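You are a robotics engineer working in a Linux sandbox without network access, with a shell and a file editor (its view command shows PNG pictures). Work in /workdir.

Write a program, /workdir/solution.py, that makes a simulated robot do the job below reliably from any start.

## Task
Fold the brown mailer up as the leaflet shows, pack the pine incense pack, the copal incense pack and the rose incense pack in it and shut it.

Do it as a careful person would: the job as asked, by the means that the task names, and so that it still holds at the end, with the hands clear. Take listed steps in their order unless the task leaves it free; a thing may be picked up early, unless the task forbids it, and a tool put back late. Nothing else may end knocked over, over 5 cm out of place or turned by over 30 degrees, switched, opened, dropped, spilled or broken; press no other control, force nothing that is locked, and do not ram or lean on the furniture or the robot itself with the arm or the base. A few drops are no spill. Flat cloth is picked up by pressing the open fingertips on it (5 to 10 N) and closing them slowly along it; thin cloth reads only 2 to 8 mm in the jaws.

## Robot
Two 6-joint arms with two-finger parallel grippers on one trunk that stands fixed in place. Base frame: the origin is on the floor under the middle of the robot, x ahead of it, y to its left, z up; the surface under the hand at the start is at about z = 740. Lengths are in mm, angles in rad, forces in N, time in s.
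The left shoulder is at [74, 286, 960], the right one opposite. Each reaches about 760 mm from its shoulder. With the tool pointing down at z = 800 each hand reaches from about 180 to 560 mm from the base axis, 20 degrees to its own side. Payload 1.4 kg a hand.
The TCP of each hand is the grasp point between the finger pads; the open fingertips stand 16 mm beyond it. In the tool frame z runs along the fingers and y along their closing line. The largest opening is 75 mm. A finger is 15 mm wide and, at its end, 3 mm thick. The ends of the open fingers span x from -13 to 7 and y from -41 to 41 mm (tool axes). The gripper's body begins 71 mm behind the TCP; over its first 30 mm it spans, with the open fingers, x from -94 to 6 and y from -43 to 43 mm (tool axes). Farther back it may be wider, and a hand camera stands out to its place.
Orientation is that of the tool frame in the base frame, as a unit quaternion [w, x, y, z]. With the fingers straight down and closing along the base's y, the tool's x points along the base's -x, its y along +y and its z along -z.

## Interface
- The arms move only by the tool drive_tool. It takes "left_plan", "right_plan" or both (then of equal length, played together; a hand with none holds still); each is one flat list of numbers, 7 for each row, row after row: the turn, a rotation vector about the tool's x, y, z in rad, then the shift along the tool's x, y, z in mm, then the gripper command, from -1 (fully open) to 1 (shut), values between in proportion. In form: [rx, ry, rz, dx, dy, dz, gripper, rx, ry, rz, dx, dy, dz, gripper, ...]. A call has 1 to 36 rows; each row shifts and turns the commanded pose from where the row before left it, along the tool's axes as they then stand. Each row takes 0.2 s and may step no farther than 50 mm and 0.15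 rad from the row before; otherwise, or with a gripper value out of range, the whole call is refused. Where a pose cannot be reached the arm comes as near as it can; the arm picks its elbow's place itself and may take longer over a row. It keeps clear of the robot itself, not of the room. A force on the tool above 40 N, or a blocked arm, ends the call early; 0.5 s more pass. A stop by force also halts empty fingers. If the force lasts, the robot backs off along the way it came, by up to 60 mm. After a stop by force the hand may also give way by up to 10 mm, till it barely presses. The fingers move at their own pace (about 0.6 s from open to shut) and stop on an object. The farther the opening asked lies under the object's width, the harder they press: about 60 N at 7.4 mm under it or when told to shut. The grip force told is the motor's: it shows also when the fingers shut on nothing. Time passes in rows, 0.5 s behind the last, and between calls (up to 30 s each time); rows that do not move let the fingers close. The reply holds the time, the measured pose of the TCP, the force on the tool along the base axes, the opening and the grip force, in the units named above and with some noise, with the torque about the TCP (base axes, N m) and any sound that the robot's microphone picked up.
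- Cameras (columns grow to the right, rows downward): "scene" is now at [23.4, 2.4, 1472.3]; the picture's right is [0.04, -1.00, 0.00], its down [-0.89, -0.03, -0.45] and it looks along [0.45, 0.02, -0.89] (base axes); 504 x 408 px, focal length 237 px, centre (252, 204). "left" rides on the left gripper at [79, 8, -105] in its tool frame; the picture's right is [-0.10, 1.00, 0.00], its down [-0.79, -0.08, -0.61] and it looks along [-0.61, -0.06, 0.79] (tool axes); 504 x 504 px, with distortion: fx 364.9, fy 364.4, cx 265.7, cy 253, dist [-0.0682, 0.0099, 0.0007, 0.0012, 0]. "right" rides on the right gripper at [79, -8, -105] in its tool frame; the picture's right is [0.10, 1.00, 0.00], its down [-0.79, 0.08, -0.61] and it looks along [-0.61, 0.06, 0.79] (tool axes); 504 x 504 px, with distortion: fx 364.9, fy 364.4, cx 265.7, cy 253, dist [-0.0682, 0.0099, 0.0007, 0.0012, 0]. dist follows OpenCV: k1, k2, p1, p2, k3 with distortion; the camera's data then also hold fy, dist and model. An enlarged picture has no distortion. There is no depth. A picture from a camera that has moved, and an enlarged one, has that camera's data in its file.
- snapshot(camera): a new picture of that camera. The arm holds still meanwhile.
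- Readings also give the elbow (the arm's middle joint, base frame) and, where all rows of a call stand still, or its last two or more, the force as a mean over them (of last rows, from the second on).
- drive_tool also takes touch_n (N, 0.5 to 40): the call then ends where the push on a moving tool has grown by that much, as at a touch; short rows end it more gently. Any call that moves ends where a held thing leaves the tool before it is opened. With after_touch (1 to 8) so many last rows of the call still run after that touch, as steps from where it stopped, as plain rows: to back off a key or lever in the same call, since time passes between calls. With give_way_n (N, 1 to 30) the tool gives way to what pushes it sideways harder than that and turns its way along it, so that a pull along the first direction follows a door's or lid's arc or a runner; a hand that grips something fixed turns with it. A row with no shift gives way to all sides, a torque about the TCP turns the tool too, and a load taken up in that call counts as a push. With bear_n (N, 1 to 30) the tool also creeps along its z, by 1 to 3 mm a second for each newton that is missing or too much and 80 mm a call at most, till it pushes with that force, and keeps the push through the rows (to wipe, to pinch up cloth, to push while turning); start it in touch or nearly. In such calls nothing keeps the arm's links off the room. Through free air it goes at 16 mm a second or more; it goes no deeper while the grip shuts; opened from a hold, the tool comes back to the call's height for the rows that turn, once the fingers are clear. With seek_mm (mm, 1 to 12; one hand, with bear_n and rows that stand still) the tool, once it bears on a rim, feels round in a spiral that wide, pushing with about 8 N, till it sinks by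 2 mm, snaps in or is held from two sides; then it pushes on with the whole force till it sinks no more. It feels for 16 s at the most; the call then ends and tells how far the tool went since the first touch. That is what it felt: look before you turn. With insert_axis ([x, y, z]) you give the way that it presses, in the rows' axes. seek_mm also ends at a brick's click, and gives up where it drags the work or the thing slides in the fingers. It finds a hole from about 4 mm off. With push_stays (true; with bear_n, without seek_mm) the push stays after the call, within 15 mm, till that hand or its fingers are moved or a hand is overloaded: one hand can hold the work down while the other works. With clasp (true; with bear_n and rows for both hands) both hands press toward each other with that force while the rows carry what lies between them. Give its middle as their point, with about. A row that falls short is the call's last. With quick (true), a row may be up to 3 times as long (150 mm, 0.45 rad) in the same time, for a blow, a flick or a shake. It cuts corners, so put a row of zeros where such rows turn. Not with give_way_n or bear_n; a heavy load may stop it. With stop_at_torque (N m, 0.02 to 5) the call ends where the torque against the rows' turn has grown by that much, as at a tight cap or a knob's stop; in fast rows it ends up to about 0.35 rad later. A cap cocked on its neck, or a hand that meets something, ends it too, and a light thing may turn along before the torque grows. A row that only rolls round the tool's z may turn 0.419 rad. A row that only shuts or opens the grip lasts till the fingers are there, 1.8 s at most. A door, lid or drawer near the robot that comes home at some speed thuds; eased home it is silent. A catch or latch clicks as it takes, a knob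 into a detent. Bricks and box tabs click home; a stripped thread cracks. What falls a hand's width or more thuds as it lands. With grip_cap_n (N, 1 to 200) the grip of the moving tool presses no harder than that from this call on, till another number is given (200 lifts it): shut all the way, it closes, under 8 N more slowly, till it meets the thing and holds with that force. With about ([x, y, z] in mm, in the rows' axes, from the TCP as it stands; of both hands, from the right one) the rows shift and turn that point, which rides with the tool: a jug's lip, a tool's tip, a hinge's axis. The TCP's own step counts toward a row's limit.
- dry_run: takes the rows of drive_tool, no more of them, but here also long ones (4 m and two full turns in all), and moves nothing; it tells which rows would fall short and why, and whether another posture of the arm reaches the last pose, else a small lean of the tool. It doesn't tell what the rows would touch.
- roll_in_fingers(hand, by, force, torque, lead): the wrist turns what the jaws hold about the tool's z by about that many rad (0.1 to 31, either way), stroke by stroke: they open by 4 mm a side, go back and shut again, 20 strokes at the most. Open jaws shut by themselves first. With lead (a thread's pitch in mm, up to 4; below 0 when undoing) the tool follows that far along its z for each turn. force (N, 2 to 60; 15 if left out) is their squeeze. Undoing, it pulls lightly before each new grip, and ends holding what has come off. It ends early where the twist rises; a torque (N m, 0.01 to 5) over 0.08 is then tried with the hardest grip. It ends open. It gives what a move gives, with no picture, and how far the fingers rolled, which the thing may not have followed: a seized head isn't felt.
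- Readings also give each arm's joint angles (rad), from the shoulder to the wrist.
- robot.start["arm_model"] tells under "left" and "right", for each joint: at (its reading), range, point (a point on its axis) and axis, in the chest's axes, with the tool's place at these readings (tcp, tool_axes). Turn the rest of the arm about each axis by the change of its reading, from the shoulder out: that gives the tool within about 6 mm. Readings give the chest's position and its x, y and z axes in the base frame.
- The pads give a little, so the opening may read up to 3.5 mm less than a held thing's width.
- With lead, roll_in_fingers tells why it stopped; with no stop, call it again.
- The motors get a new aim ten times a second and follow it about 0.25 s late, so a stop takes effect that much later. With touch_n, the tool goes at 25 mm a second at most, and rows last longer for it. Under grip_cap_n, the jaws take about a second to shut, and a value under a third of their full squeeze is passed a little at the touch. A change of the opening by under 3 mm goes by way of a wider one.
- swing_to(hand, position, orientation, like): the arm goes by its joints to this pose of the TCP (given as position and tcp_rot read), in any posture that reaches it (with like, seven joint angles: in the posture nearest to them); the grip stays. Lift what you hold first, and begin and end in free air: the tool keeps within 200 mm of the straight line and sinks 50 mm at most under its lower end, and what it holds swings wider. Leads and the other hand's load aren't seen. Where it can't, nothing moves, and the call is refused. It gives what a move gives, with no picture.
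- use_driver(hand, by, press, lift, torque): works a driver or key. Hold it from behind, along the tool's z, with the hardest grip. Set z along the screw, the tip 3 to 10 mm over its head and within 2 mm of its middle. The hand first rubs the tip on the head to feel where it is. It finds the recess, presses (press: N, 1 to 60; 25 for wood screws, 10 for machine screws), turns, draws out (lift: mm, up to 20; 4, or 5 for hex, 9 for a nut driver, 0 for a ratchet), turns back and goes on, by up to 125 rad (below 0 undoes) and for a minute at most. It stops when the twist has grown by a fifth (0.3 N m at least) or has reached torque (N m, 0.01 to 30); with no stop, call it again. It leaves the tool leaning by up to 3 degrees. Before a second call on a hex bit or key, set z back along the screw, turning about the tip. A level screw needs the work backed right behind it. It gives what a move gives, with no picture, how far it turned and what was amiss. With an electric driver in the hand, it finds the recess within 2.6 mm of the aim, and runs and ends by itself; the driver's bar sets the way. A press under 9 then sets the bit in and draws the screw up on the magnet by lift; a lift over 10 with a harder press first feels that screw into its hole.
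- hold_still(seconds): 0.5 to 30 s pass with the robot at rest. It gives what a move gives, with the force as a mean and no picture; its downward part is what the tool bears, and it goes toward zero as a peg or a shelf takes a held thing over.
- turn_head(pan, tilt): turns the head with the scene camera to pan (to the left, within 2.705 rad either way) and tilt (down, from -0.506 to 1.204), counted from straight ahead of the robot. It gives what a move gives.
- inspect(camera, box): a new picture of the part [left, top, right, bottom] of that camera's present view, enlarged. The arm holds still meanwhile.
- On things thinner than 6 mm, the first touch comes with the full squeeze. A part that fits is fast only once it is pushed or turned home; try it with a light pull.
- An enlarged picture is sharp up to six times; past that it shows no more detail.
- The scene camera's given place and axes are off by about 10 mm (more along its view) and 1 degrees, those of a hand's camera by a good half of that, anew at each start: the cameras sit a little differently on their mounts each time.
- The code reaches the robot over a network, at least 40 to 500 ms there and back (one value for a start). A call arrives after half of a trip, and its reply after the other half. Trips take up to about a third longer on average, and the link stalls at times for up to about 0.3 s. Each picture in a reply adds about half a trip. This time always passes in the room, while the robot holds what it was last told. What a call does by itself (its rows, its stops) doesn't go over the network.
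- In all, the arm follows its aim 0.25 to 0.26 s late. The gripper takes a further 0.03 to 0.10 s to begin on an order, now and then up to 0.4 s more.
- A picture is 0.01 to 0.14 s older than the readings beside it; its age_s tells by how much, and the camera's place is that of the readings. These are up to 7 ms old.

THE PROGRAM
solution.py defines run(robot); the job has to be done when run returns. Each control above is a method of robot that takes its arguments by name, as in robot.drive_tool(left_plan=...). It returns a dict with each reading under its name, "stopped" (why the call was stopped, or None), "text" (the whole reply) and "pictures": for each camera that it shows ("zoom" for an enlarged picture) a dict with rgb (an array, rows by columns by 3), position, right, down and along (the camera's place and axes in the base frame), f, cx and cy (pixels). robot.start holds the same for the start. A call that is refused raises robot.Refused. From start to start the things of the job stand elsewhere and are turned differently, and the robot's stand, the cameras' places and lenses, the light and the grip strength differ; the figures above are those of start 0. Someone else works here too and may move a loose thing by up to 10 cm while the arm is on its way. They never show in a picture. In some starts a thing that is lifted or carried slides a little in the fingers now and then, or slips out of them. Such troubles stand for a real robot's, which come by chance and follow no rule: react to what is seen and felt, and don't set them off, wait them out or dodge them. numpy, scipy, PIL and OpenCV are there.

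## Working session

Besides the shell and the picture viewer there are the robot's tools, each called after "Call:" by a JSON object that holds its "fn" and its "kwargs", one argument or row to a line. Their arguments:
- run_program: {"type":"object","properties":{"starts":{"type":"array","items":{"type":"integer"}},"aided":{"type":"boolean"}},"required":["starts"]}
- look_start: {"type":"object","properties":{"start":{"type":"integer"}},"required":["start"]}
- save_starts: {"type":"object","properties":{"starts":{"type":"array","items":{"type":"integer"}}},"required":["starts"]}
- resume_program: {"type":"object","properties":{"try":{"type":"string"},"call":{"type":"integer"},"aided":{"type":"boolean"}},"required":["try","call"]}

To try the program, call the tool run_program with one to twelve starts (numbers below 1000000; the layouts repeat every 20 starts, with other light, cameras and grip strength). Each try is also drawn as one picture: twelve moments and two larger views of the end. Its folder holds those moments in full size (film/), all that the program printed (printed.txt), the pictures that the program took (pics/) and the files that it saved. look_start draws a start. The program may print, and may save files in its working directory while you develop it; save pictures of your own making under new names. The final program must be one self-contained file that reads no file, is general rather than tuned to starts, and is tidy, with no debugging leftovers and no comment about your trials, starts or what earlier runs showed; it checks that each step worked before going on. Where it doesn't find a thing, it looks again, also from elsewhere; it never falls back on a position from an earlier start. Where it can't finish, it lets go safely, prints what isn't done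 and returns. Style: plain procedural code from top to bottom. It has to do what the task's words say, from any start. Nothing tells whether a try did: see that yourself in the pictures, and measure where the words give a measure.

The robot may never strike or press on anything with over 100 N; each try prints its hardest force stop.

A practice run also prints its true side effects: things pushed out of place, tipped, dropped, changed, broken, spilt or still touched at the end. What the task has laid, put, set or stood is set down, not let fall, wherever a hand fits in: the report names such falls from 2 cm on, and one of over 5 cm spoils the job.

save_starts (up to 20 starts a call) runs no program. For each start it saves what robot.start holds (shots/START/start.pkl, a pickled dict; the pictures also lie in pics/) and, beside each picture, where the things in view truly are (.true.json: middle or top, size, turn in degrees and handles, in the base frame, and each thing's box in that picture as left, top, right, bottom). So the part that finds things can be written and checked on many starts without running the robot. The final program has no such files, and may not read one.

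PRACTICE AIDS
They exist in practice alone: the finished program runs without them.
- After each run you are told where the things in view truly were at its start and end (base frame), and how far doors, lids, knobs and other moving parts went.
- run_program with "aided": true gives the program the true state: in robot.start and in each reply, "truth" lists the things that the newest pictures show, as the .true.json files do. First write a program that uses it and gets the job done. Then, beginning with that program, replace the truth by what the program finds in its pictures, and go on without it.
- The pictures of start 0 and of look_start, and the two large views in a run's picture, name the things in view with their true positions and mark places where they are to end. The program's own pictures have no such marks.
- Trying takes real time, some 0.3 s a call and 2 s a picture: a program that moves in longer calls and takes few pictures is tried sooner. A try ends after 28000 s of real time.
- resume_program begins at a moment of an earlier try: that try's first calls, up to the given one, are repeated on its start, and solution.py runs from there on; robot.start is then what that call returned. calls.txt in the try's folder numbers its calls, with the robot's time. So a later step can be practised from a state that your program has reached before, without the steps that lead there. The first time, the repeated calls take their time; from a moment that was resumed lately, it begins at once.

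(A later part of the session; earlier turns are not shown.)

```bash
cd /workdir && cat src/a_math.py src/c_arm.py
```

```text
"""Fold a roll-end mailer with two arms, pack three incense packs in it and shut it."""
import re

import cv2
import numpy as np
from scipy.ndimage import map_coordinates
from scipy.optimize import least_squares
from scipy.spatial.transform import Rotation

# ---------------------------------------------------------------- geometry (mm, degrees)

TABLE = 740.0
SIDE = {"left": 1, "right": -1}
OTHER = {"left": "right", "right": "left"}
DOWN = np.diag([-1.0, 1.0, -1.0])
TIP = np.array([0.0, 0.0, 16.0])


def vec(*x):
    return np.array(x, float)


def unit(v):
    v = np.asarray(v, float)
    return v / np.linalg.norm(v, axis=-1, keepdims=True)


def rot(w):
    return cv2.Rodrigues(np.asarray(w, float))[0]


def rotvec(R):
    return Rotation.from_matrix(R).as_rotvec()


def turn(axis, degrees):
    return rot(unit(axis) * np.radians(degrees))


def rx(degrees):
    return turn((1, 0, 0), degrees)


def ry(degrees):
    return turn((0, 1, 0), degrees)


def rz(degrees):
    return turn((0, 0, 1), degrees)


def cos(degrees):
    return np.cos(np.radians(degrees))


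def sin(degrees):
    return np.sin(np.radians(degrees))


def frame(z, x):
    """Tool axes with the fingers along z and the camera side towards x."""
    z = unit(z)
    x = unit(np.asarray(x, float) - z * (z @ x))
    return np.c_[x, np.cross(z, x), z]


# ---------------------------------------------------------------- arm kinematics

JOINT_POINT = np.array([[0, 0, 0], [20, 0, 0], [20, 0, 264], [-40, 0, 509], [-79.5, 0, 583], [-40, 0, 583]])
JOINT_AXIS = np.array([[0, 0, 1], [0, 1, 0], [0, 1, 0], [0, 1, 0], [1, 0, 0], [0, 0, 1]], float)
JOINT_LOW = vec(-2.58, -1.535, 0.035, -1.535, -1.535, -2.059)
JOINT_HIGH = vec(2.58, 2.059, 3.054, 1.535, 1.535, 2.059)
LINK_MASS = ((1, (20, 0, 132), 1.5), (2, (-35, 0, 385), 1.0), (3, (-60, 0, 560), 0.5),
             (4, (-45, 0, 590), 0.4), (5, (-40, 0, 660), 0.7))
WRIST_TO_TCP = vec(44, 0, 166.25)


def shoulder(hand):
    return vec(60, 300 * SIDE[hand], 960)


def joints_for(hand, p, R):
    """Joint angles (zero: arm straight up) for a TCP pose; beyond reach, the stretched arm."""
    w = p - R @ WRIST_TO_TCP - shoulder(hand)
    swing = np.arctan2(w[1], w[0])
    local = rot((0, 0, -swing)) @ R
    yaw = -np.arcsin(np.clip(local[1, 2], -1, 1))
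    pitch = (np.arctan2(local[0, 2], local[2, 2]) + 0.5) % (2 * np.pi) - 0.5
    rest = (rot((0, pitch, 0)) @ rot((yaw, 0, 0))).T @ local
    x = np.hypot(w[0], w[1]) - 20 - 74 * np.sin(pitch)
    z = w[2] - 74 * np.cos(pitch)
    upper, fore = 264, np.hypot(60, 245)
    bend = np.arccos(np.clip((x * x + z * z - upper ** 2 - fore ** 2) / (2 * upper * fore), -1, 1))
    lift = np.arctan2(x, z) - np.arctan2(fore * np.sin(bend), upper + fore * np.cos(bend))
    elbow = bend + np.arctan2(60, 245)
    return vec(swing, lift, elbow, pitch - lift - elbow, yaw, np.arctan2(rest[1, 0], rest[0, 0]))


def reach_margin(hand, p, R):
    """How far (rad) the nearest joint is from its end; the stretched elbow counts as an end."""
    q = joints_for(hand, p, R)
    return min((q - JOINT_LOW).min(), (JOINT_HIGH - q).min(), q[2] - 0.45)


# Balls (centre in tool axes from the fingertips, radius) that stand for the hand behind its fingers.
HAND_BALLS = np.array([(x, y, -102, 17) for x in (-8, -80) for y in (-30, 30)]
                      + [(85, 0, -129, 22), (-44, 0, -150, 32), (-44, 0, -185, 45)], float)


def room_margin(tip, R):
    """How far the hand is from the table and from the robot's own plate, which overhangs the table."""
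    x, _, z = (tip + HAND_BALLS[:, :3] @ R.T).T
    return (np.minimum(np.maximum(x - 162, z - 852), z - TABLE) - HAND_BALLS[:, 3]).min()


def links_at(hand, q):
    R, t, links = np.eye(3), shoulder(hand), []
    for point, axis, angle in zip(JOINT_POINT, JOINT_AXIS, q):
        step = rot(axis * angle)
        t = t + R @ (point - step @ point)
        R = R @ step
        links.append((R, t))
    return links


def tool_at(hand, q):
    R, t = links_at(hand, q)[-1]
    return t + R @ (JOINT_POINT[5] + WRIST_TO_TCP), R


def weight_torques(hand, q):
    links = links_at(hand, q)
    points = np.array([t + R @ p for (R, t), p in zip(links, JOINT_POINT)])
    axes = np.array([R @ a for (R, _), a in zip(links, JOINT_AXIS)])
    torque = np.zeros(6)
    for k, centre, mass in LINK_MASS:
        arm = links[k][1] + links[k][0] @ centre - points[:k + 1]
        torque[:k + 1] += 9.81e-3 * mass * (arm[:, 0] * axes[:k + 1, 1] - arm[:, 1] * axes[:k + 1, 0])
    return torque


# ---------------------------------------------------------------- where the arms truly are
# An arm's calibration: joint offsets [0:6], sag of joints 2 to 5 [6:10], turn [10:13] and shift [13:16]
# of its foot, turn [16:19] and shift [19:22] of its camera on the mount.

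CALIBRATION_SPREAD = np.r_[[0.05] * 6, 0.003, 0.004, 0.015, 0.015, 0.01, 0.01, 0.03, 20, 20, 5, [0.012] * 3, [6] * 3]
FINGER_CORNER = vec(6.0, 1.5, 15.5)


def camera_mount(hand):
    s = SIDE[hand]
    along = unit((-0.609, -0.0595 * s, 0.791))
    right = unit(np.cross((0, 0, -1), along) * (1, 1, 0))
    return vec(79, 8 * s, -105), np.c_[right, np.cross(along, right), along]


def joint_errors(hand, cal, q):
    return cal[:6] + np.r_[0, cal[6:10] * weight_torques(hand, q)[1:5], 0]


def true_pose(hand, cal, p, R):
    """The TCP's true pose for a pose as the motors read it."""
    q = joints_for(hand, p, R)
    p, R = tool_at(hand, q + joint_errors(hand, cal, q))
    foot = rot(cal[10:13])
    return foot @ (p - shoulder(hand)) + shoulder(hand) + cal[13:16], foot @ R


def motor_pose(hand, cal, p, R):
    """The pose to command so that the TCP truly is at p, R."""
    foot = rot(cal[10:13])
    q = joints_for(hand, foot.T @ (p - shoulder(hand) - cal[13:16]) + shoulder(hand), foot.T @ R)
    return tool_at(hand, q - joint_errors(hand, cal, q - joint_errors(hand, cal, q)))


def true_mount(hand, cal):
    place, axes = camera_mount(hand)
    return place + cal[19:22], rot(cal[16:19]) @ axes


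def true_view(hand, cal, view):
    """A hand camera's view with the camera where it truly is."""
    place, axes = camera_mount(hand)
    R = view["R"] @ axes.T
    R = rot(rotvec(R))
    p, R = true_pose(hand, cal, view["p"] - R @ place, R)
    place, axes = true_mount(hand, cal)
    return dict(view, p=p + R @ place, R=R @ axes)


def fingertip_pixels(views):
    """The two open fingertips, from pictures that show them before changing backgrounds."""
    bright = np.percentile([v["rgb"][..., 0] for v in views], 85, axis=0).astype(np.float32)
    fine = cv2.resize(bright, None, fx=4, fy=4, interpolation=cv2.INTER_CUBIC)
    level = (np.percentile(bright[120:260, 150:380], 70) + np.median(bright[330:400, 110:140])) / 2
    _, labels = cv2.connectedComponents((fine < level).astype(np.uint8))
    dark = (fine < level) & (labels == np.bincount(labels[1800:][labels[1800:] > 0]).argmax())
    tips = []
    for left, right in ((90, 265), (275, 470)):
        rows, columns = np.nonzero(dark[:, 4 * left:4 * right])
        top = rows.min()
        tips.append(((columns[(rows >= top + 6) & (rows <= top + 12)].mean() + 0.5) / 4 + left - 0.5, top / 4 - 0.5))
    return np.array(tips)


def sighting(view, box, edges, x):
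    """A camera pose measured on the blank, with the weights that its accuracy deserves."""
    seen = shifted(view, x)
    steps = np.diag([1e-4] * 3 + [0.03] * 3)
    base = edge_misses(seen, box, edges)
    slope = np.array([(edge_misses(shifted(seen, s), box, edges) - base) / s.max() for s in steps]).T
    spread = np.linalg.inv(slope.T @ slope / 0.6 ** 2) + np.diag([0.002] * 3 + [0.6] * 3) ** 2
    return seen["p"], seen["R"], np.linalg.cholesky(np.linalg.inv(spread)).T


def fit_arm(hand, cal, sightings, tips=None):
    """Calibration that explains the sightings [(view as read, place, axes, weights)] and the fingertips."""
    corners = np.array([FINGER_CORNER * (1, s, 1) + (0, 37.5 * s, 0) for s in (-1, 1)])

    def misses(cal):
        out = [cal / CALIBRATION_SPREAD]
        for view, p, R, weights in sightings:
            model = true_view(hand, cal, view)
            out.append(weights @ np.r_[rotvec(model["R"] @ R.T), model["p"] - p])
        if tips is not None:
            p, R = true_mount(hand, cal)
            out.append((project(dict(sightings[0][0], p=p, R=R), corners) - tips).ravel() / 0.4)
        return np.concatenate(out)

    fit = least_squares(misses, cal, x_scale=CALIBRATION_SPREAD, loss="soft_l1", f_scale=2.5, max_nfev=15)
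    return fit.x, fit.fun[22:]


# ---------------------------------------------------------------- moving
# A goal for a hand is (fingertip point, tool axes, opening, force that the tips exert), truly, in the room.

ROW_TIME = 0.2
JOINT_STIFFNESS = vec(80, 80, 80, 13, 13, 13)
NO_FORCE = np.zeros(3)


class Failed(Exception):
    """A step that could not be done."""


def new_rig(robot):
    rig = {"robot": robot, "read": robot.start, "head": view_of(robot.start["pictures"]["scene"]),
           "scene": np.zeros(6), "cal": {h: np.zeros(22) for h in SIDE}, "goal": {}, "aim": {}, "trim": {},
           "folds": dict(FLAT), "clicks": 0}
    for hand in SIDE:
        restart_from_here(rig, hand, 75.0)
    return rig


def read_pose(rig, hand):
    w, x, y, z = rig["read"][hand + "_tcp_rot"]
    return np.array(rig["read"][hand + "_position"], float), Rotation.from_quat((x, y, z, w)).as_matrix()


def tip_pose(rig, hand):
    """Where the fingertips are now."""
    p, R = true_pose(hand, rig["cal"][hand], *read_pose(rig, hand))
    return p + R @ TIP, R


def restart_from_here(rig, hand, gap):
    rig["aim"][hand], rig["trim"][hand] = read_pose(rig, hand), np.zeros(3)
    rig["goal"][hand] = (*tip_pose(rig, hand), gap, NO_FORCE)


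def command_for(rig, hand, goal):
    """The pose to command for a goal: the soft joints are led ahead by what the force bends them."""
    tip, R, _, force = goal
    p, R = motor_pose(hand, rig["cal"][hand], tip - R @ TIP, R)
    if not force.any():
        return p, R
    q = joints_for(hand, p, R)
    torque = [np.cross(p + R @ TIP - t - L @ point, force) @ L @ axis / 1000
              for (L, t), point, axis in zip(links_at(hand, q), JOINT_POINT, JOINT_AXIS)]
    return tool_at(hand, q + torque / JOINT_STIFFNESS)


def between(a, b, share):
    return (a[0] + (b[0] - a[0]) * share, a[1] @ rot(rotvec(a[1].T @ b[1]) * share),
            a[2] + (b[2] - a[2]) * share, a[3] + (b[3] - a[3]) * share)


def rows_needed(a, b, speed):
    way = np.linalg.norm(b[0] - a[0]) + 3 * np.linalg.norm(b[3] - a[3])
    return max(1, int(np.ceil(max(way / min(speed * ROW_TIME, 42),
                                  np.linalg.norm(rotvec(a[1].T @ b[1])) / min(speed / 700, 0.135),
                                  abs(b[2] - a[2]) / min(speed * ROW_TIME * 2, 25)) - 1e-6)))


def within_reach(hand, p, R):
    """A pose that the joints allow: the fingertips stay where they are asked, the hand leans if it must."""
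    q, low, high = joints_for(hand, p, R), np.maximum(JOINT_LOW, (-9, -9, 0.3, -9, -9, -9)) + 0.02, JOINT_HIGH - 0.02
    if ((q >= low) & (q <= high)).all():
        return p, R

    def misses(q):
        at, axes = tool_at(hand, q)
        return np.r_[at + axes @ TIP - p - R @ TIP, 25 * rotvec(axes @ R.T)]

    return tool_at(hand, least_squares(misses, np.clip(q, low + 1e-3, high - 1e-3), bounds=(low, high), max_nfev=20).x)


def aim_for(rig, hand, goal):
    p, R = command_for(rig, hand, goal)
    return *within_reach(hand, p + rig["trim"][hand], R), goal[2], NO_FORCE


def plan_for(rig, hand, steps):
    rows = []
    for goal, (p, R, gap, _) in steps:
        p0, R0 = rig["aim"][hand]
        rows += [*rotvec(R0.T @ R), *R0.T @ (p - p0), np.clip(1 - gap / 37.5, -1, 1)]
        rig["aim"][hand], rig["goal"][hand] = (p, R), goal
    return [float(x) for x in rows]


def steps_for(rig, speed, paths):
    """Each hand's path cut into rows: the goal and the pose to command for it."""
    steps = {hand: [(rig["goal"][hand], (*rig["aim"][hand], rig["goal"][hand][2], NO_FORCE))] for hand in paths}
    for k in range(max(len(path) for path in paths.values())):
        legs = {hand: (steps[hand][-1][0], path[min(k, len(path) - 1)]) for hand, path in paths.items()}
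        count = max(rows_needed(a, b, speed) for a, b in legs.values())
        for i in range(count):
            goals = {hand: between(a, b, (i + 1) / count) for hand, (a, b) in legs.items()}
            aims = {hand: (steps[hand][-1][1], aim_for(rig, hand, goal)) for hand, goal in goals.items()}
            parts = int(max(max(np.linalg.norm(b[0] - a[0]) / 49, np.linalg.norm(rotvec(a[1].T @ b[1])) / 0.148)
                            for a, b in aims.values())) + 1
            for hand, (a, b) in aims.items():
                steps[hand] += [(goals[hand], between(a, b, (j + 1) / parts)) for j in range(parts)]
    return {hand: rows[1:] for hand, rows in steps.items()}


def drive(rig, speed=120.0, pause=0, cap=None, **paths):
    """Lead one or both hands through lists of goals, in step, at no more than speed (mm/s)."""
    steps = {hand: rows + rows[-1:] * pause for hand, rows in steps_for(rig, speed, paths).items()}
    count = min(len(rows) for rows in steps.values())
    for first in range(0, count, 36):
        plans = {hand + "_plan": plan_for(rig, hand, rows[first:first + 36]) for hand, rows in steps.items()}
        rig["read"] = rig["robot"].drive_tool(**plans, **({"grip_cap_n": cap} if cap else {}))
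        rig["clicks"] += "heard: click" in rig["read"]["text"]
        stop = rig["read"]["stopped"] or ""
        if stop or "out of reach" in rig["read"]["text"]:
            row = re.search(r"row (\d+)", stop)
            done = min(first + int(row.group(1)) if row else count, count) - 1
            for hand in paths:
                restart_from_here(rig, hand, steps[hand][done][0][2])
            if "left the tool" not in stop:
                return False
            return drive(rig, speed, **{hand: [goal for goal, _ in rows[min(done + 1, count - 1):]] for hand, rows in steps.items()})
    return True


def grip(rig, hand, gap, cap=200):
    """Move the fingers alone, pressing no harder than cap (N); gives the opening."""
    tip, R, _, force = rig["goal"][hand]
    rig["goal"][hand] = tip, R, gap, force
    drive(rig, cap=cap, **{hand: [rig["goal"][hand]]})
    return rig["read"][hand + "_opening"]


def travel(rig, speed=220.0, pause=0, **goals):
    """A long way through free air: the tips go straight, the wrists turn as their joints allow."""
    paths = {}
    for hand, goal in goals.items():
        a, b = (joints_for(hand, g[0] - g[1] @ TIP, g[1]) for g in (rig["goal"][hand], goal))
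        steps = [between(rig["goal"][hand], goal, share) + (share,) for share in (1 / 3, 2 / 3)]
        paths[hand] = [(p, tool_at(hand, a + (b - a) * share)[1], gap, NO_FORCE) for p, _, gap, _, share in steps] + [goal]
        rig["trim"][hand] = np.zeros(3)
    return drive(rig, speed, pause, **paths)


def settle(rig, *hands):
    """In free air: take up most of what the soft joints leave between goal and reading."""
    for hand in hands:
        rig["trim"][hand] = rig["trim"][hand] + 0.6 * np.clip(rig["goal"][hand][0] - tip_pose(rig, hand)[0], -12, 12)
    drive(rig, **{hand: [rig["goal"][hand]] for hand in hands})


def look(rig, hand):
    return true_view(hand, rig["cal"][hand], view_of(rig["robot"].snapshot(camera=hand)["pictures"][hand]))


def look_down(rig, centre, half_width):
    """An enlarged view from the head of the place around a point."""
    whole = shifted(rig["head"], rig["scene"])
    x, y = project(whole, np.asarray(centre, float))
    w = half_width * whole["f"][0] / ((centre - whole["p"]) @ whole["R"][:, 2])
    w = min(w, 250)
    x, y = np.clip(x, w, 504 - w), np.clip(y, 0.81 * w, 408 - 0.81 * w)
    reply = rig["robot"].inspect(camera="scene", box=[int(x - w), int(y - 0.81 * w), int(x + w), int(y + 0.81 * w)])
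    return shifted(view_of(reply["pictures"]["zoom"]), rig["scene"])


def park_pose(hand):
    return vec(290, 430 * SIDE[hand], 960), rz(-30 * SIDE[hand]) @ DOWN, 75.0, NO_FORCE
```

```bash
cd /workdir && cat src/f_fold.py
```

```text
# ---------------------------------------------------------------- folding: shared means
# Places and directions are written for the left side and mirrored for the right.

CREASE_STIFFNESS = 0.064
PINCH_PRESS = 24.0
HOLD_PRESS = 24.0


def mirrored(side, point):
    return vec(*point) * (1, SIDE[side], 1)


def mirrored_axes(side, R):
    return frame(mirrored(side, R[:, 2]), mirrored(side, R[:, 0]))


def leaning(side, lean, towards, camera):
    """Tool axes of a hand that leans from upright towards a compass direction (0: the lid, 90: its own side),
    with the camera towards another."""
    return frame(-mirrored(side, (sin(lean) * cos(towards), sin(lean) * sin(towards), cos(lean))),
                 mirrored(side, (cos(camera), sin(camera), 0)))


def box_goal(rig, tip, R, gap=0.0, force=NO_FORCE):
    spin = rz(rig["box"][2])
    return in_room(rig["box"], tip), spin @ R, gap, spin @ force


def tip_in_box(rig, hand):
    return in_box(rig["box"], tip_pose(rig, hand)[0])


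def set_after(angle):
    """The angle to which a crease springs back from a fold."""
    return float(np.clip(0.66 * angle - 12, 0, 71))


def crease_moment(name, rest, angle):
    """What it takes (N mm) to hold a crease that rests at one angle at another."""
    _, crease, outward, outline = PANELS[name]
    ends = [p @ vec(outward[1], outward[0]) for p in np.array(outline) if abs((p - crease) @ outward) < 0.1]
    return CREASE_STIFFNESS * np.ptp(ends) * max(angle - max(rest, set_after(angle)), 0)


def above(goal, height):
    """The same pose without force, drawn back along the fingers until it is this high over the table."""
    tip, R, gap, _ = goal
    return tip - R[:, 2] * (TABLE + height - tip[2]) / -R[2, 2], R, gap, NO_FORCE


def lifted(goal, height):
    return vec(*goal[0][:2], TABLE + height), goal[1], goal[2], NO_FORCE


def hold_down(rig, hand, point, R, press=HOLD_PRESS, hover=14):
    """Pin the mailer to the table with shut fingertips."""
    goal = box_goal(rig, (*point, CARD + 3), R)
    travel(rig, **{hand: lifted(goal, min(110, rig["goal"][hand][0][2] - TABLE))})
    drive(rig, **{hand: [lifted(goal, hover)]})
    settle(rig, hand)
    rig["hold"] = hand, goal, press
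    drive(rig, 70, **{hand: [goal, holding(rig, NO_FORCE)]})


def holding(rig, push):
    """The holding hand's goal while the other hand pushes the mailer with this force."""
    _, (tip, R, gap, _), press = rig["hold"]
    return tip, R, gap, vec(-0.7 * push[0], -0.7 * push[1], -press)


def drive_held(rig, speed, hand, path, **options):
    return drive(rig, speed, **options, **{hand: path, rig["hold"][0]: [holding(rig, goal[3]) for goal in path]})


def let_go(rig, height=110):
    hand, goal, _ = rig.pop("hold")
    drive(rig, 150, **{hand: [goal, lifted(goal, 20), lifted(goal, height)]})


def stand_aside(rig):
    travel(rig, **{hand: (vec(330, rig["box"][1] / 2 + 340 * s, 900), rx(-20 * s) @ DOWN, rig["goal"][hand][2], NO_FORCE)
                   for hand, s in SIDE.items()})


def drag(rig, target, within=(5, 12, 3), hand=None, R=None):
    """Slide the mailer to a place (x, y, turn) with two open fingertips on its floor."""
    for _ in range(4):
        start = rig["box"]
        if (abs(target - start) < within).all():
            return
        hand = hand or ("left" if start[1] + target[1] > 0 else "right")

        def tips(box, press=0):
            return box_goal({"box": box}, (0, 0, CARD + 2), leaning(hand, 12, 90, 90) if R is None else R, 66.0, vec(0, 0, -press))

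        def place():
            tip, R = tip_pose(rig, hand)
            return vec(*tip[:2], np.degrees(np.arctan2(R[1, 0], R[0, 0])))

        travel(rig, **{hand: lifted(tips(start), 120)})
        drive(rig, 160, **{hand: [lifted(tips(start), 16)]})
        drive(rig, 70, **{hand: [tips(start), tips(start, 11)]})
        first, aim = place(), start
        for _ in range(4):
            left = target - rig["box"]
            if (abs(left) < np.multiply(within, 0.4)).all():
                break
            aim = aim + left + 4 * np.r_[unit(left[:2] + 1e-6), 0]
            drive(rig, 70, **{hand: [tips(aim, 11)]})
            rig["box"] = start + place() - first
        drive(rig, 140, **{hand: [tips(rig["box"], 8), tips(rig["box"]), lifted(tips(rig["box"]), 120)]})
        stand_aside(rig)
        locate(rig)
    raise Failed("the mailer could not be moved into reach")


def pinch_up(rig, side, edge, outward, camera, roll, squeeze):
    """Raise a flat flap: one fingertip pins its crease, the other pinches its edge, and the hand rolls.

    Gives the angle at which the flap then rests, or None if it has slipped."""
    out = vec(*outward, 0)

    def rolled(angle, gap, press, rise=0):
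        spin = turn(np.cross(out, (0, 0, 1)), angle)
        inner = vec(*edge, CARD + rise) - out * (71.5 if angle < 0 else 68)
        return box_goal(rig, mirrored(side, inner + spin @ out * (gap or 66) / 2),
                        mirrored_axes(side, spin @ frame((0, 0, -1), (*camera, 0))), gap, vec(0, 0, -press))

    over = rolled(-2.5, 75.0, 0)
    travel(rig, **{side: above(over, 60)})
    drive(rig, **{side: [above(over, 9)]})
    settle(rig, side)
    drive(rig, 70, **{side: [over, rolled(-2.5, 75.0, PINCH_PRESS)]})
    angles, gaps = np.linspace(4, roll, 7), [grip(rig, side, 0.0, squeeze)]
    for part in (angles[:3], angles[3:]):
        drive(rig, 55, **{side: [rolled(a, 0.0, PINCH_PRESS) for a in part]})
        gaps.append(rig["read"][side + "_opening"])
        if gaps[-1] < 59:
            break
    DEBUG("   pinch gaps", gaps); PEEK(rig, side)
    rest = set_after(part[-1])
    drive(rig, 140, **{side: [rolled((part[-1] + rest) / 2, 0.0, PINCH_PRESS), rolled(rest, 0.0, 10)]})
    grip(rig, side, 75.0)
    last = rolled(rest, 75.0, 0, 2)
    drive(rig, 140, **{side: [last, above(last, 100)]})
    return rest if gaps[-1] >= 59 else None


def push_goal(rig, folds, name, spot, R, moment, lever, riding=(0, 0), clear=0.0):
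    """Where shut fingertips push a panel at a flat spot, and with what force.

    While the panel lies flatter than riding[1] degrees its edge, at spot, rides on the fingers riding[0] behind their tips."""
    outward, normal = panel_directions(folds, name)
    back, face = panel_directions(dict(folds, **{name: max(folds[name], riding[1])}), name)
    stand_off = CARD / 2 + clear + 6.3 * abs(face @ R[:, 0]) + 2.7 * abs(face @ R[:, 1])
    tip = on_panel(folds, name, (*spot, CARD / 2)) - riding[0] * back - stand_off * face
    return box_goal(rig, tip, R, 0.0, 0.7 * moment / lever * normal)


def push_fold(rig, hand, name, goal_at, target):
    """Push a panel round to the target angle and ease it back; goal_at gives the hand's goal for an angle and a moment."""
    rest = rig["folds"][name]
    path = [goal_at(a, crease_moment(name, rest, a)) for a in np.linspace(rest, target, int((target - rest) / 12) + 2)]
    drive_held(rig, 90, hand, path)
    goal, normal = path[-1], unit(path[-1][0] - goal_at(target - 2, crease_moment(name, rest, target))[0])
    for _ in range(3):
        short = (goal[0] - tip_pose(rig, hand)[0]) @ normal
        DEBUG("   push", name, "short %.1f" % short, "miss", in_box(rig["box"], goal[0]) - tip_in_box(rig, hand), rig["read"][hand + "_force"], goal[3])
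        if short < 3:
            break
        goal = (*goal[:3], goal[3] + normal * min(0.3 * short, 3))
        drive_held(rig, 90, hand, [goal])
    PEEK(rig, hand)
    rest = max(rest, set_after(target))
    angles = np.linspace(target, rest - 7, int((target - rest) / 15) + 2)[1:]
    drive_held(rig, 160, hand, [goal_at(a, 0.6 * crease_moment(name, rest, a)) for a in angles])
    rig["folds"][name] = rest


def moved(rig, side, goal, step):
    """A goal without force, shifted by a step in the mailer's axes."""
    return goal[0] + rz(rig["box"][2]) @ mirrored(side, step), goal[1], goal[2], NO_FORCE


# ---------------------------------------------------------------- folding the tray

def lift(rig, side, name, *pinch):
    for _ in range(3):
        rest = pinch_up(rig, side, *pinch)
        if rest:
            rig["folds"][name] = rest
            return
        if "hold" not in rig:
            stand_aside(rig)
            locate(rig)
    raise Failed("the %s wall could not be raised" % name)


def lift_strip(rig, side):
    lift(rig, side, side + " inner", (-24, 260), (0, 1), (-1, 0), 48, 10)


def lift_front(rig, side):
    lift(rig, side, "front", (-118.5, 50), (-1, 0), (0, 1), 40, 14)


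def lid_corner_goal(rig, side, angle, moment):
    """Shut fingertips under the lid's far corner, where there is most room, as it carries the back wall along."""
    folds = dict(rig["folds"], back=angle, lid=moment * 0.4 / 13)
    return push_goal(rig, folds, "lid", (211, 84 * SIDE[side]), leaning(side, np.interp(angle, (6, 28), (58, 76)), 100, 190),
                     moment, 160, clear=np.interp(angle, (25, 80), (7, 2)))


def reach_under_lid(rig, side, angle):
    start = lid_corner_goal(rig, side, angle, 0)
    outside = moved(rig, side, start, (-7, 42, 2))
    travel(rig, **{side: lifted(outside, max(110, outside[0][2] - TABLE))})
    drive(rig, 160, **{side: [moved(rig, side, outside, (0, 0, 10))]})
    settle(rig, side)
    drive(rig, 100, **{side: [outside, start]})


def push_lid_up(rig, side, target):
    push_fold(rig, side, "back", lambda angle, moment: lid_corner_goal(rig, side, angle, moment), target)
    drive(rig, 200, **{side: [moved(rig, side, rig["goal"][side], (0, 110, 0))]})


def lift_back(rig, side):
    """Pressing the raised front wall flat tips the blank, so that the other hand gets under the lid."""
    other = OTHER[side]
    hold_down(rig, other, (-90, -20 * SIDE[side]), leaning(other, 24, 70, 100), 8, 28)
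    reach_under_lid(rig, side, 6)
    let_go(rig, 40)
    hold_down(rig, other, (2, 0), leaning(other, 29, 157, 90), 21, 20)
    rig["folds"]["back"] = 6.0
    push_lid_up(rig, side, 102)


def push_front(rig, side, target):
    """One push on the front wall from outside, as deep under its edge as the fingers get."""
    depth = min(71 * sin(rig["folds"]["front"]) - 3, 23)

    def goal_at(angle, moment):
        R = mirrored_axes(side, rx(-22) @ ry(-14) @ rz(-90) @ DOWN)
        return push_goal(rig, dict(rig["folds"], front=angle), "front", (-118.5, 32 * SIDE[side]), R, moment,
                         71 - depth * (angle > 64), (depth, 64))

    outside = moved(rig, side, goal_at(rig["folds"]["front"], 0), (-8 - 0.45 * depth, 0, 0))
    travel(rig, **{side: lifted(outside, 100)})
    drive(rig, 140, **{side: [moved(rig, side, outside, (0, 0, 14))]})
    settle(rig, side)
    drive(rig, 80, **{side: [outside]})
    push_fold(rig, side, "front", goal_at, target)
    outside = moved(rig, side, rig["goal"][side], (-10, 0, 0))
    drive(rig, 200, **{side: [outside, lifted(outside, 100)]})


def push_ear(rig, side, wall, target):
    """Turn an ear in, from under its edge."""
    name, end = "%s %s ear" % (side, wall), {"front": -1, "back": 1}[wall]
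    R = leaning(side, 46, 109, 160) if wall == "back" else leaning(side, 38, 82, 186)

    def goal_at(angle, moment):
        return push_goal(rig, dict(rig["folds"], **{name: angle}), name, (end * 89, 153 * SIDE[side]), R, moment,
                         43 - 16 * (angle > 50), (16, 50))

    start = goal_at(rig["folds"][name], 0)
    outside = moved(rig, side, start, (0, 26, 0))
    travel(rig, **{side: lifted(outside, 110)})
    drive(rig, 160, **{side: [outside]})
    settle(rig, side)
    drive(rig, 90, **{side: [start]})
    push_fold(rig, side, name, goal_at, target)
    outside = moved(rig, side, rig["goal"][side], (0, 22, 5))
    drive(rig, 200, **{side: [outside, above(outside, 110)]})


# The roll of a side wall: the folds of outer wall, top and inner wall; how far from its crease one fingertip touches
# the inner wall; the hand's lean and opening; the force that it exerts (inwards, upwards).
ROLL = np.array([
    (0, 0, 8, 51, 36, 0, 0, 0), (12, 4, 22, 48, 40, 0, 0.3, 0.6), (30, 8, 36, 48, 47, 20, 0.8, 0.7),
    (46, 9, 40, 52, 53, 75, 1.2, 0.3), (62, 10, 45, 55, 55, 75, 1.5, -0.5), (74, 14, 56, 56, 48, 75, 1.2, -1.5),
    (80, 20, 72, 56, 33, 68, 1.3, -2.8), (83, 26, 86, 55, 26, 59, 1.3, -3.2), (85, 32, 100, 53, 15, 46, 1, -3),
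    (88, 42, 113, 50, 3, 28, 0, -1), (90, 70, 107, 48, 0, 12, 0, 0)])


def roll_goal(rig, side, outer, top, inner, reach, lean, gap, inwards, upwards):
    folds = dict(rig["folds"], **{side + " outer": outer, side + " top": top, side + " inner": inner})
    R = rx(-lean * SIDE[side]) @ DOWN
    touch = on_panel(folds, side + " inner", (-31, (191.1 + reach) * SIDE[side], -2.5 * (outer + top + inner < 140)))
    return box_goal(rig, touch + R[:, 1] * SIDE[side] * gap / 2, R, gap, mirrored(side, (0, -inwards, upwards))), folds


def roll_side(rig, side):
    """Raise the outer wall and roll the inner one over the ears until its tab clicks into the floor."""
    path = [roll_goal(rig, side, *row)[0] for row in ROLL]
    outside = moved(rig, side, lifted(path[0], 7), (0, 28, 0))
    travel(rig, **{side: lifted(outside, 70)})
    drive(rig, 140, **{side: [lifted(outside, 14)]})
    settle(rig, side)
    drive(rig, 70, **{side: [outside, path[0]]})
    drive_held(rig, 70, side, path[1:])
    DEBUG("   roll miss", in_box(rig["box"], path[-1][0]) - tip_in_box(rig, side), live(rig))

    def seated(height, gap, press, tilt=14):
        return box_goal(rig, mirrored(side, (-32, 110, height)), ry(tilt) @ DOWN, gap, vec(0, 0, -press))

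    clicks = rig["clicks"]
    drive_held(rig, 70, side, [seated(26, 8.8, 0), seated(7, 8.8, 10)])
    for press in (20, 26, 31):
        drive_held(rig, 60, side, [seated(7, 8.8, press)], pause=1)
        DEBUG("   press", press, tip_in_box(rig, side), rig["read"][side + "_force"], live(rig))
        if rig["clicks"] > clicks:
            break
    rig["folds"].update({"%s %s" % (side, name): 90.0 for name in ("outer", "top", "inner", "front ear", "back ear")})
    drive_held(rig, 120, side, [seated(12, 8.8, 0), seated(16, 26, 0), seated(40, 26, 0, 0), seated(110, 26, 0, -10)])


def square_back(rig, side):
    """Push the back wall upright until its ears catch under the side walls' tops; the other hand backs its foot."""
    def goal_at(angle, force):
        R = leaning(side, 71, np.interp(angle, (40, 90), (106, 80)), 182)
        return push_goal(rig, dict(rig["folds"], back=angle), "back", (106, 93 * SIDE[side]), R, force / 0.7, 1)

    hold_down(rig, OTHER[side], (39, 69 * SIDE[side]), leaning(OTHER[side], 40, 134, 101), 15)
    start = goal_at(rig["folds"]["back"] - 7, 0)
    outside = moved(rig, side, start, (-20, 95, 25))
    travel(rig, **{side: lifted(outside, 150)})
    drive(rig, 160, **{side: [outside]})
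    settle(rig, side)
    drive(rig, 120, **{side: [start]})
    drive_held(rig, 90, side, [goal_at(angle, 4) for angle in np.linspace(rig["folds"]["back"], 72, 4)]); PEEK(rig, 0)
    for force in (3, 6, 9, 12, 15):
        drive_held(rig, 90, side, [goal_at(92, force)])
        DEBUG("   square", force, in_box(rig["box"], rig["goal"][side][0]) - tip_in_box(rig, side), rig["read"][side + "_force"], tip_in_box(rig, OTHER[side]), live(rig))
    drive_held(rig, 160, side, [goal_at(82, 0)])
    rig["folds"]["back"] = 89.0
    drive(rig, 200, **{side: [moved(rig, side, rig["goal"][side], (0, 105, 15))]})
```

```bash
cd /workdir && cat src/b_see.py src/d_cal.py src/e_track.py
```

```text
# ---------------------------------------------------------------- pictures

def view_of(picture):
    """A picture as a camera (place p, axes R, lens) with its brightness and colour maps."""
    rgb = picture["rgb"].astype(np.float32)
    soft = np.log(cv2.GaussianBlur(rgb, (0, 0), 1.2) + 4)
    red, warm = soft[..., 0] - soft[..., 1], soft[..., 0] - soft[..., 2]
    brown = (warm > np.percentile(warm, 88)) & (soft[..., 0] > 3.5)
    return {"p": np.array(picture["position"], float),
            "R": np.c_[picture["right"], picture["down"], picture["along"]],
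            "f": vec(picture["f"], picture.get("fy", picture["f"])),
            "c": vec(picture["cx"], picture["cy"]) - 0.5,
            "dist": picture.get("dist", np.zeros(5)),
            "rgb": picture["rgb"],
            "light": np.log(cv2.GaussianBlur(rgb[..., 0], (0, 0), 0.6) + 25),
            "red": red - np.median(red[brown]),
            "warm": warm - np.median(warm[brown])}


def project(view, points):
    d = (points - view["p"]) @ view["R"]
    depth = np.maximum(d[..., 2], 1.0)
    x, y = np.clip(d[..., 0] / depth, -1.5, 1.5), np.clip(d[..., 1] / depth, -1.5, 1.5)
    k1, k2, p1, p2 = view["dist"][:4]
    r = x * x + y * y
    k = 1 + k1 * r + k2 * r * r
    bent = np.stack([x * k + 2 * p1 * x * y + p2 * (r + 2 * x * x),
                     y * k + p1 * (r + 2 * y * y) + 2 * p2 * x * y], -1)
    return bent * view["f"] + view["c"]


def rays(view, pixels):
    lens = np.array([[view["f"][0], 0, view["c"][0]], [0, view["f"][1], view["c"][1]], [0, 0, 1]])
    flat = cv2.undistortPoints(np.asarray(pixels, float).reshape(-1, 1, 2), lens, np.asarray(view["dist"], float))[:, 0]
    return np.c_[flat, np.ones(len(flat))] @ view["R"].T


def on_plane(view, pixels, z):
    d = rays(view, pixels)
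    return view["p"] + d * ((z - view["p"][2]) / d[:, 2:])


def sample(image, pixels, outside=np.nan):
    return map_coordinates(image, [pixels[..., 1], pixels[..., 0]], order=1, cval=outside)


def shifted(view, x):
    """The view with its camera turned by x[:3] and moved by x[3:]."""
    return dict(view, R=rot(x[:3]) @ view["R"], p=view["p"] + x[3:6])


def card_map(view):
    """+1 where a pixel is card brown, -1 where it is table green, 0 elsewhere."""
    card = (view["red"] > -0.12) & (view["warm"] > -0.2)
    return card.astype(np.float32) - (view["red"] < -0.29)


# ---------------------------------------------------------------- the mailer
# Box axes: x from the front wall to the lid, y to the left, z up, origin under the floor's middle.
# A panel is (parent, a point of its crease, its direction away from the crease, its outline), all as laid flat.

CARD = 3.0


def mailer_panels():
    def whole(half):
        return half + [(x, -y) for x, y in half[::-1]]

    panels = {
        "floor": (None, (0, 0), (1, 0), whole([(-47.5, 113.3), (47.5, 113.3)])),
        "front": ("floor", (-47.5, 0), (-1, 0), whole([(-107.5, 2), (-118.5, 11), (-118.5, 110), (-47.5, 110)])),
        "back": ("floor", (47.5, 0), (1, 0), whole([(47.5, 110), (118.7, 110)])),
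        "lid": ("back", (118.7, 0), (1, 0), whole([(118.7, 102), (210.6, 102)])),
        "tuck": ("lid", (210.6, 0), (1, 0), whole([(210.6, 97.5), (255, 97), (265, 94.3), (272.5, 87), (275.5, 77)]))}
    ear = [(51.5, 110), (51.5, 149.5), (55, 153), (101.5, 153), (116, 128), (116.5, 110)]
    wing = [(121.5, 102), (121.5, 110), (124.5, 117), (132.5, 133.5), (144.5, 149.5), (160, 164), (182, 164), (203.5, 102)]
    for side, s in SIDE.items():
        for name, parent, crease, outline in (
                ("front ear", "front", 110, [(-x, y) for x, y in ear[::-1]]),
                ("back ear", "back", 110, ear),
                ("wing", "lid", 102, wing),
                ("outer", "floor", 113.3, [(-49, 113.3), (-49, 184.4), (49, 184.4), (49, 113.3)]),
                ("top", side + " outer", 184.4, [(-49, 184.4), (-49, 191.1), (49, 191.1), (49, 184.4)]),
                ("inner", side + " top", 191.1, [(-44.8, 191.1), (-42, 260), (42, 260), (44.8, 191.1)])):
            panels[side + " " + name] = (parent, (0, s * crease), (0, s), [(x, s * y) for x, y in outline[::s]])
    return panels


PANELS = mailer_panels()
FLAT = dict.fromkeys(PANELS, 0.0)


def placings(folds):
    """For each panel, the turn and shift that take it from its flat place to where the folds (degrees) put it."""
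    placed = {"floor": (np.eye(3), np.zeros(3))}
    for name, (parent, crease, outward, _) in PANELS.items():
        if parent:
            R, t = placed[parent]
            step, crease = rot(np.radians(folds[name]) * vec(outward[1], -outward[0], 0)), vec(*crease, CARD / 2)
            placed[name] = R @ step, t + R @ (crease - step @ crease)
    return placed


def placing(folds, name):
    return placings(folds)[name]


def on_panel(folds, name, flat_points):
    R, t = placing(folds, name)
    return np.asarray(flat_points, float) @ R.T + t


def panel_directions(folds, name):
    """A panel's direction away from its crease, and the way that it moves as it is folded further."""
    R, _ = placing(folds, name)
    return R @ (*PANELS[name][2], 0), R[:, 2]


HALF_OUTLINE = np.array([
    (-118.5, 11), (-118.5, 110), (-116.5, 110), (-116, 128), (-101.5, 153), (-55, 153), (-51.5, 149.5),
    (-49, 155), (-49, 184.4), (-44.8, 184.4), (-42, 260), (42, 260), (44.8, 184.4), (49, 184.4), (49, 155),
    (51.5, 149.5), (55, 153), (101.5, 153), (116, 128), (116.5, 110), (121.5, 110), (124.5, 117),
    (132.5, 133.5), (144.5, 149.5), (160, 164), (182, 164), (203.5, 102), (210.6, 102), (210.6, 97.5),
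    (255, 97), (265, 94.3), (272.5, 87), (275.5, 77), (275.5, 0)])


def outline_points(step=5.0):
    """Points on the top edge of the flat blank, and their outward normals."""
    points, normals = [], []
    for a, b in zip(HALF_OUTLINE[:-1], HALF_OUTLINE[1:]):
        length = np.linalg.norm(b - a)
        tx, ty = (b - a) / length
        for s in np.arange(3, length - 2.9, step) if length > 9 else ():
            x, y = a + vec(tx, ty) * s
            if y < 259 or abs(x) > 13:
                points += [(x, y, CARD), (x, -y, CARD)]
                normals += [(-ty, tx, 0), (-ty, -tx, 0)]
    return np.array(points), np.array(normals)


def in_room(box, points):
    """Box coordinates to the room's, for a box at (x, y, turn)."""
    return np.asarray(points, float) @ rz(box[2]).T + (box[0], box[1], TABLE)


def in_box(box, points):
    return (np.asarray(points, float) - (box[0], box[1], TABLE)) @ rz(box[2])


def outline_edges(view, box, reach):
    """Where the blank's outline meets the table in the picture: points, pixels and normals."""
    local, outward = outline_points()
    points, outward = in_room(box, local), outward @ rz(box[2]).T
    at = project(view, points)
    along = unit(project(view, points + np.cross((0, 0, 1), outward)) - at + 1e-9)
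    across = project(view, points + outward) - at
    across = unit(across - along * (across * along).sum(1, keepdims=True) + 1e-9)
    steps = np.arange(-reach - 5, reach + 5.1, 0.5)
    line = at[:, None] + across[:, None] * steps[None, :, None]
    light, kind = np.exp(sample(view["light"], line)), sample(card_map(view), line, 0)
    drop = np.nan_to_num(light[:, 9:-11] - light[:, 11:-9])
    fits = np.where((kind[:, 3:-17] > 0.5) & (kind[:, 20:] < -0.5), drop, 0)
    rows, best = np.arange(len(at)), fits.argmax(1)
    found = (fits[rows, best] > 6) & (best > 0) & (best < drop.shape[1] - 1)
    best = np.clip(best, 1, drop.shape[1] - 2)
    a, b, c = drop[rows, best - 1], drop[rows, best], drop[rows, best + 1]
    offset = steps[10:-10][best] + 0.5 * np.clip(0.5 * (a - c) / np.minimum(a - 2 * b + c, -1e-6), -1, 1)
    return local[found], (at + across * offset[:, None])[found], across[found]


def edge_misses(view, box, edges):
    local, pixels, across = edges
    return ((project(view, in_room(box, local)) - pixels) * across).sum(1)


def outline_score(view, kinds, box, margin=7):
    local, outward = outline_points(12)
    inner, outer = in_room(box, local - margin * outward), in_room(box, local + margin * outward)
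    return (sample(kinds, project(view, inner), 0) - sample(kinds, project(view, outer), 0)).mean() / 2


def search_blank(view):
    """Rough place of the flat blank in a view from above, and how well it matches."""
    xs, ys = np.arange(0, 900, 4.0), np.arange(-600, 600, 4.0)
    grid = np.stack(np.broadcast_arrays(xs[None], ys[:, None], TABLE), -1)
    kinds = sample(card_map(view), project(view, grid), 0).astype(np.float32)
    whole = np.r_[HALF_OUTLINE, HALF_OUTLINE[::-1] * (1, -1)]
    best = (-1, None)
    for degrees in range(-50, 51, 2):
        shape = np.zeros((161, 161), np.uint8)
        cv2.fillPoly(shape, [np.round(whole @ rz(degrees)[:2, :2].T / 4 + 80).astype(np.int32)], 1)
        rim = cv2.dilate(shape, np.ones((9, 9), np.uint8)) - shape
        core = shape - cv2.erode(shape, np.ones((9, 9), np.uint8))
        match = cv2.filter2D(kinds, -1, (core / core.sum() - rim / rim.sum()).astype(np.float32) / 2,
                             borderType=cv2.BORDER_CONSTANT)
        row, column = np.unravel_index(match.argmax(), match.shape)
        if match[row, column] > best[0]:
            best = (match[row, column], vec(xs[column], ys[row], degrees))
    return best


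def fit_blank(view, box, reaches=(12, 6, 3)):
    """Place of the flat blank seen by a camera whose pose is known, and the number of matching points."""
    for reach in reaches:
        edges = outline_edges(view, box, reach)
        if len(edges[0]) < 20:
            return box, 0
        box = least_squares(lambda b: edge_misses(view, b, edges), box, loss="cauchy", f_scale=reach / 5).x
    return box, int((abs(edge_misses(view, box, edges)) < 1).sum())


def fit_camera(view, box, rough):
    """Edges of the blank in a view whose camera pose is uncertain; None if they don't match."""
    x = np.zeros(6)
    if rough:
        local, outward = outline_points(10)
        pair = in_room(box, np.stack([local - 6 * outward, local + 6 * outward]))
        kinds, best = card_map(view), -np.inf
        moves = np.stack(np.meshgrid(*[np.arange(-72, 73, 4.0)] * 2), -1).reshape(-1, 1, 1, 2)
        for roll in np.radians(np.arange(-10, 11, 2.5)):
            seen = sample(kinds, project(shifted(view, np.r_[view["R"][:, 2] * roll, 0, 0, 0]), pair) + moves, 0)
            score = (seen[:, 0] - seen[:, 1]).sum(1)
            if score.max() > best:
                best, (du, dv) = score.max(), moves[score.argmax(), 0, 0] / view["f"]
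                x[:3] = view["R"] @ (0.9 * dv, -0.9 * du, roll)
    for reach in (16, 10, 5, 3, 3):
        edges = outline_edges(shifted(view, x), box, reach)
        if len(edges[0]) < 40:
            return None
        x = least_squares(lambda x: np.r_[edge_misses(shifted(view, x), box, edges), x[:3] * 3 * reach, x[3:] * reach / 60],
                          x, loss="cauchy", f_scale=reach / 6, x_scale=[0.01] * 3 + [3] * 3).x
    close = abs(edge_misses(shifted(view, x), box, edges)) < 1
    return (x, tuple(part[close] for part in edges)) if close.sum() >= 40 and close.mean() > 0.7 else None

# ---------------------------------------------------------------- finding the blank, calibrating on it

def find_blank(rig):
    """The flat blank's place; the head camera's own pose is corrected on it."""
    _, box = search_blank(view_of(rig["robot"].snapshot(camera="scene")["pictures"]["scene"]))
    rig["scene"] = np.zeros(6)
    wide = look_down(rig, in_room(box, (70, 0, 0)), 330)
    box, _ = fit_blank(wide, box, (20, 12, 8))
    views = [wide] + [look_down(rig, in_room(box, at), 150) for at in ((0, 150, 0), (0, -150, 0), (170, 0, 0))]
    x = np.zeros(6)
    for reach in (14, 7, 3, 3):
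        edges = [outline_edges(shifted(view, x), box, reach) for view in views]
        x = least_squares(lambda x: np.concatenate([edge_misses(shifted(v, x), box, e) for v, e in zip(views, edges)]),
                          x, loss="cauchy", f_scale=reach / 6, x_scale=[0.01] * 3 + [3] * 3).x
    rig["scene"] = x
    return box


def calibration_poses(hand, box, count):
    """Varied hand poses whose camera looks at the blank, in an order that is quick to go through."""
    rng, poses = np.random.default_rng(0), []
    for _ in range(20000):
        R = rot(rng.uniform(-1, 1, 3) * (0.8, 0.8, 0)) @ rz(rng.uniform(-110, 110)) @ DOWN
        tip = vec(rng.uniform(240, 470), box[1] / 2 + SIDE[hand] * rng.uniform(-120, 240), TABLE + rng.uniform(60, 130))
        camera, sight = tip + R @ (79, 0, -121), R @ unit((-0.45, 0, 0.89))
        if sight[2] > -0.65 or camera[2] < TABLE + 180 or (tip + R @ (-94, 0, -87))[0] > 540:
            continue
        spot = in_box(box, camera + sight * (TABLE - camera[2]) / sight[2])
        if np.hypot(spot[0] - 40, spot[1]) < 130 and room_margin(tip, R) > 35 and reach_margin(hand, tip - R @ TIP, R) > 0.15:
            poses.append((tip, R, 75.0, NO_FORCE))
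        if len(poses) == count:
            break
    order = [park_pose(hand)]
    while poses:
        order.append(poses.pop(int(np.argmin([rows_needed(order[-1], pose, 220) for pose in poses]))))
    return order[1:]


def calibrate(rig, hand, box):
    """Measure an arm's errors by looking at the blank from many poses."""
    sightings, cal = [], np.zeros(22)
    rig["cal"][hand] = cal
    restart_from_here(rig, hand, 75.0)
    for pose in calibration_poses(hand, box, 13):
        travel(rig, pause=1, **{hand: pose})
        read = view_of(rig["robot"].snapshot(camera=hand)["pictures"][hand])
        view = true_view(hand, cal, read)
        found = fit_camera(view, box, len(sightings) < 4)
        if found:
            sightings.append((read, *sighting(view, box, found[1], found[0])))
            if len(sightings) in (1, 2, 4, 7):
                cal, _ = fit_arm(hand, cal, sightings)
    travel(rig, **{hand: park_pose(hand)})
    if len(sightings) < 7:
        return False
    rig["cal"][hand], misses = fit_arm(hand, cal, sightings, fingertip_pixels([s[0] for s in sightings]))
    rig["goal"][hand] = (*tip_pose(rig, hand), 75.0, NO_FORCE)
    DEBUG(hand, len(sightings), "rms %.2f" % misses.std(), np.degrees(rig["cal"][hand][:6]), misses[-4:])
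    return misses.std() < 2.5


def centre_on_arms(rig):
    """Shift the room's axes so that the robot stands where it says it does."""
    shift = (rig["cal"]["left"][13:15] + rig["cal"]["right"][13:15]) / 2
    rig["box"][:2] -= shift
    rig["scene"][3:5] -= shift
    for hand in SIDE:
        rig["cal"][hand][13:15] -= shift
        restart_from_here(rig, hand, 75.0)


def survey(rig):
    """Find the blank and calibrate both arms; again if the blank has been moved meanwhile."""
    travel(rig, **{hand: park_pose(hand) for hand in SIDE})
    for _ in range(3):
        box = find_blank(rig)
        done = all(calibrate(rig, hand, box) for hand in SIDE)
        again, matches = fit_blank(look_down(rig, in_room(box, (70, 0, 0)), 330), box, (6, 3))
        DEBUG("box", box, again, matches, rig["read"]["time"])
        if done and matches > 100 and abs(again - box).max() < 1.5:
            rig["box"] = box
            return centre_on_arms(rig)
    raise Failed("the blank could not be measured")


# ---------------------------------------------------------------- following the mailer as it is folded

def rim_points(step=6.0):
    """For each panel, flat points along its outline (which runs clockwise) and their outward directions."""
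    rims = {}
    for name, (_, _, _, outline) in PANELS.items():
        corners, points, outward = np.array(outline, float), [], []
        for a, b in zip(corners, np.roll(corners, -1, 0)):
            length = np.linalg.norm(b - a)
            tx, ty = (b - a) / length
            for s in np.arange(4, length - 3.9, step):
                points.append((*(a + vec(tx, ty) * s), CARD / 2))
                outward.append((-ty, tx, 0))
        rims[name] = np.array(points), np.array(outward)
    return rims


RIMS = rim_points()


def shadow_of(view, box, folds):
    """The pixels that the mailer covers."""
    mask = np.zeros(view["light"].shape, np.uint8)
    for name, (R, t) in placings(folds).items():
        outline = np.array(PANELS[name][3])
        for z in (0, CARD):
            corners = project(view, in_room(box, np.c_[outline, np.full(len(outline), z)] @ R.T + t))
            cv2.fillPoly(mask, [np.round(16 * corners).astype(np.int32)], 1, shift=4)
    return mask


def skyline_edges(view, box, folds, reach):
    """Where the mailer's outline meets the table in a picture: for each panel its flat points, their pixels and normals."""
    mask, kinds, edges = shadow_of(view, box, folds).astype(np.float32), card_map(view), {}
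    steps = np.arange(-reach - 5, reach + 5.1, 0.5)
    for name, (R, t) in placings(folds).items():
        flat, outward = RIMS[name]

        def pixels(points):
            return project(view, in_room(box, points @ R.T + t))

        at = pixels(flat)
        along = unit(pixels(flat + np.cross((0, 0, 1), outward)) - at + 1e-9)
        across = pixels(flat + outward) - at
        across = unit(across - along * (across * along).sum(1, keepdims=True) + 1e-9)
        flat = flat + np.sign(((pixels(flat + (0, 0, 1)) - at) * across).sum(1))[:, None] * (0, 0, CARD / 2)
        at = pixels(flat)
        line = at[:, None] + across[:, None] * steps[None, :, None]
        red, kind = sample(view["red"], line), sample(kinds, line, 0)
        fits = np.where((kind[:, 3:-17] > 0.5) & (kind[:, 20:] < -0.5), np.nan_to_num(red[:, 8:-12] - red[:, 12:-8]), 0)
        found = (fits.max(1) > 0.08) & (sum(sample(mask, at + k * across, 1) for k in (3, 6, 9)) < 0.3)
        edges[name] = flat[found], (at + across * steps[10:-10][fits.argmax(1), None])[found], across[found]
    return edges


def skyline_misses(view, box, folds, edges):
    return np.concatenate([edge_misses(view, box, (edges[name][0] @ R.T + t, *edges[name][1:]))
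                           for name, (R, t) in placings(folds).items()])


def fit_mailer(view, box, folds, unsure):
    """The mailer's place and the folds that best explain a picture, and the share of the picture's card that they miss."""
    kinds = np.where(card_map(view) > 0, 1, np.where(view["light"] > 4.2, -1, card_map(view)))
    names = list(unsure) + [name for name in folds if name not in unsure and name != "floor"]
    start = np.r_[box, [folds[name] for name in names]]

    def state(x):
        return x[:3], dict(folds, **dict(zip(names, x[3:])))

    def overlap(x):
        return kinds[shadow_of(view, *state(x)) > 0].sum() - 1.5 * abs(x - start).sum()

    x, steps = start, np.eye(len(start))
    for scale in (1, 0.5, 0.25, 0.25):
        for k in range(3 + len(unsure)):
            tries = np.arange(-3, 4) * (8, 8, 3)[k] if k < 3 else np.arange(-5, 6) * 12
            x = max((x + steps[k] * scale * move for move in tries), key=overlap)
    spread = np.r_[100, 100, 100, [15] * len(unsure), [2] * (len(names) - len(unsure))]
    for reach in (10, 6, 3):
        edges, before = skyline_edges(view, *state(x), reach), np.where(spread > 2, x, start)
        x = least_squares(lambda x: np.r_[skyline_misses(view, *state(x[1:]), edges) + x[0], (x[1:] - before) / spread, 3 * x[0]],
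                          np.r_[0, x], loss="soft_l1", f_scale=reach / 6, max_nfev=6).x[1:]
    inside = cv2.erode(shadow_of(view, *state(x)), np.ones((5, 5), np.uint8)) > 0
    return *state(x), (kinds[inside] < 0).mean()


def locate(rig, *unsure):
    """Measure the place of the partly folded mailer anew, and the folds named."""
    view = look_down(rig, in_room(rig["box"], (30, 0, 40)), 310)
    box, folds, missed = fit_mailer(view, rig["box"], rig["folds"], unsure)
    DEBUG("   locate", box - rig["box"], {name: round(folds[name], 1) for name in unsure}, "missed %.3f" % missed); KEEP(rig, view, unsure)
    rig["box"] = box
    rig["folds"].update({name: folds[name] for name in unsure})
```

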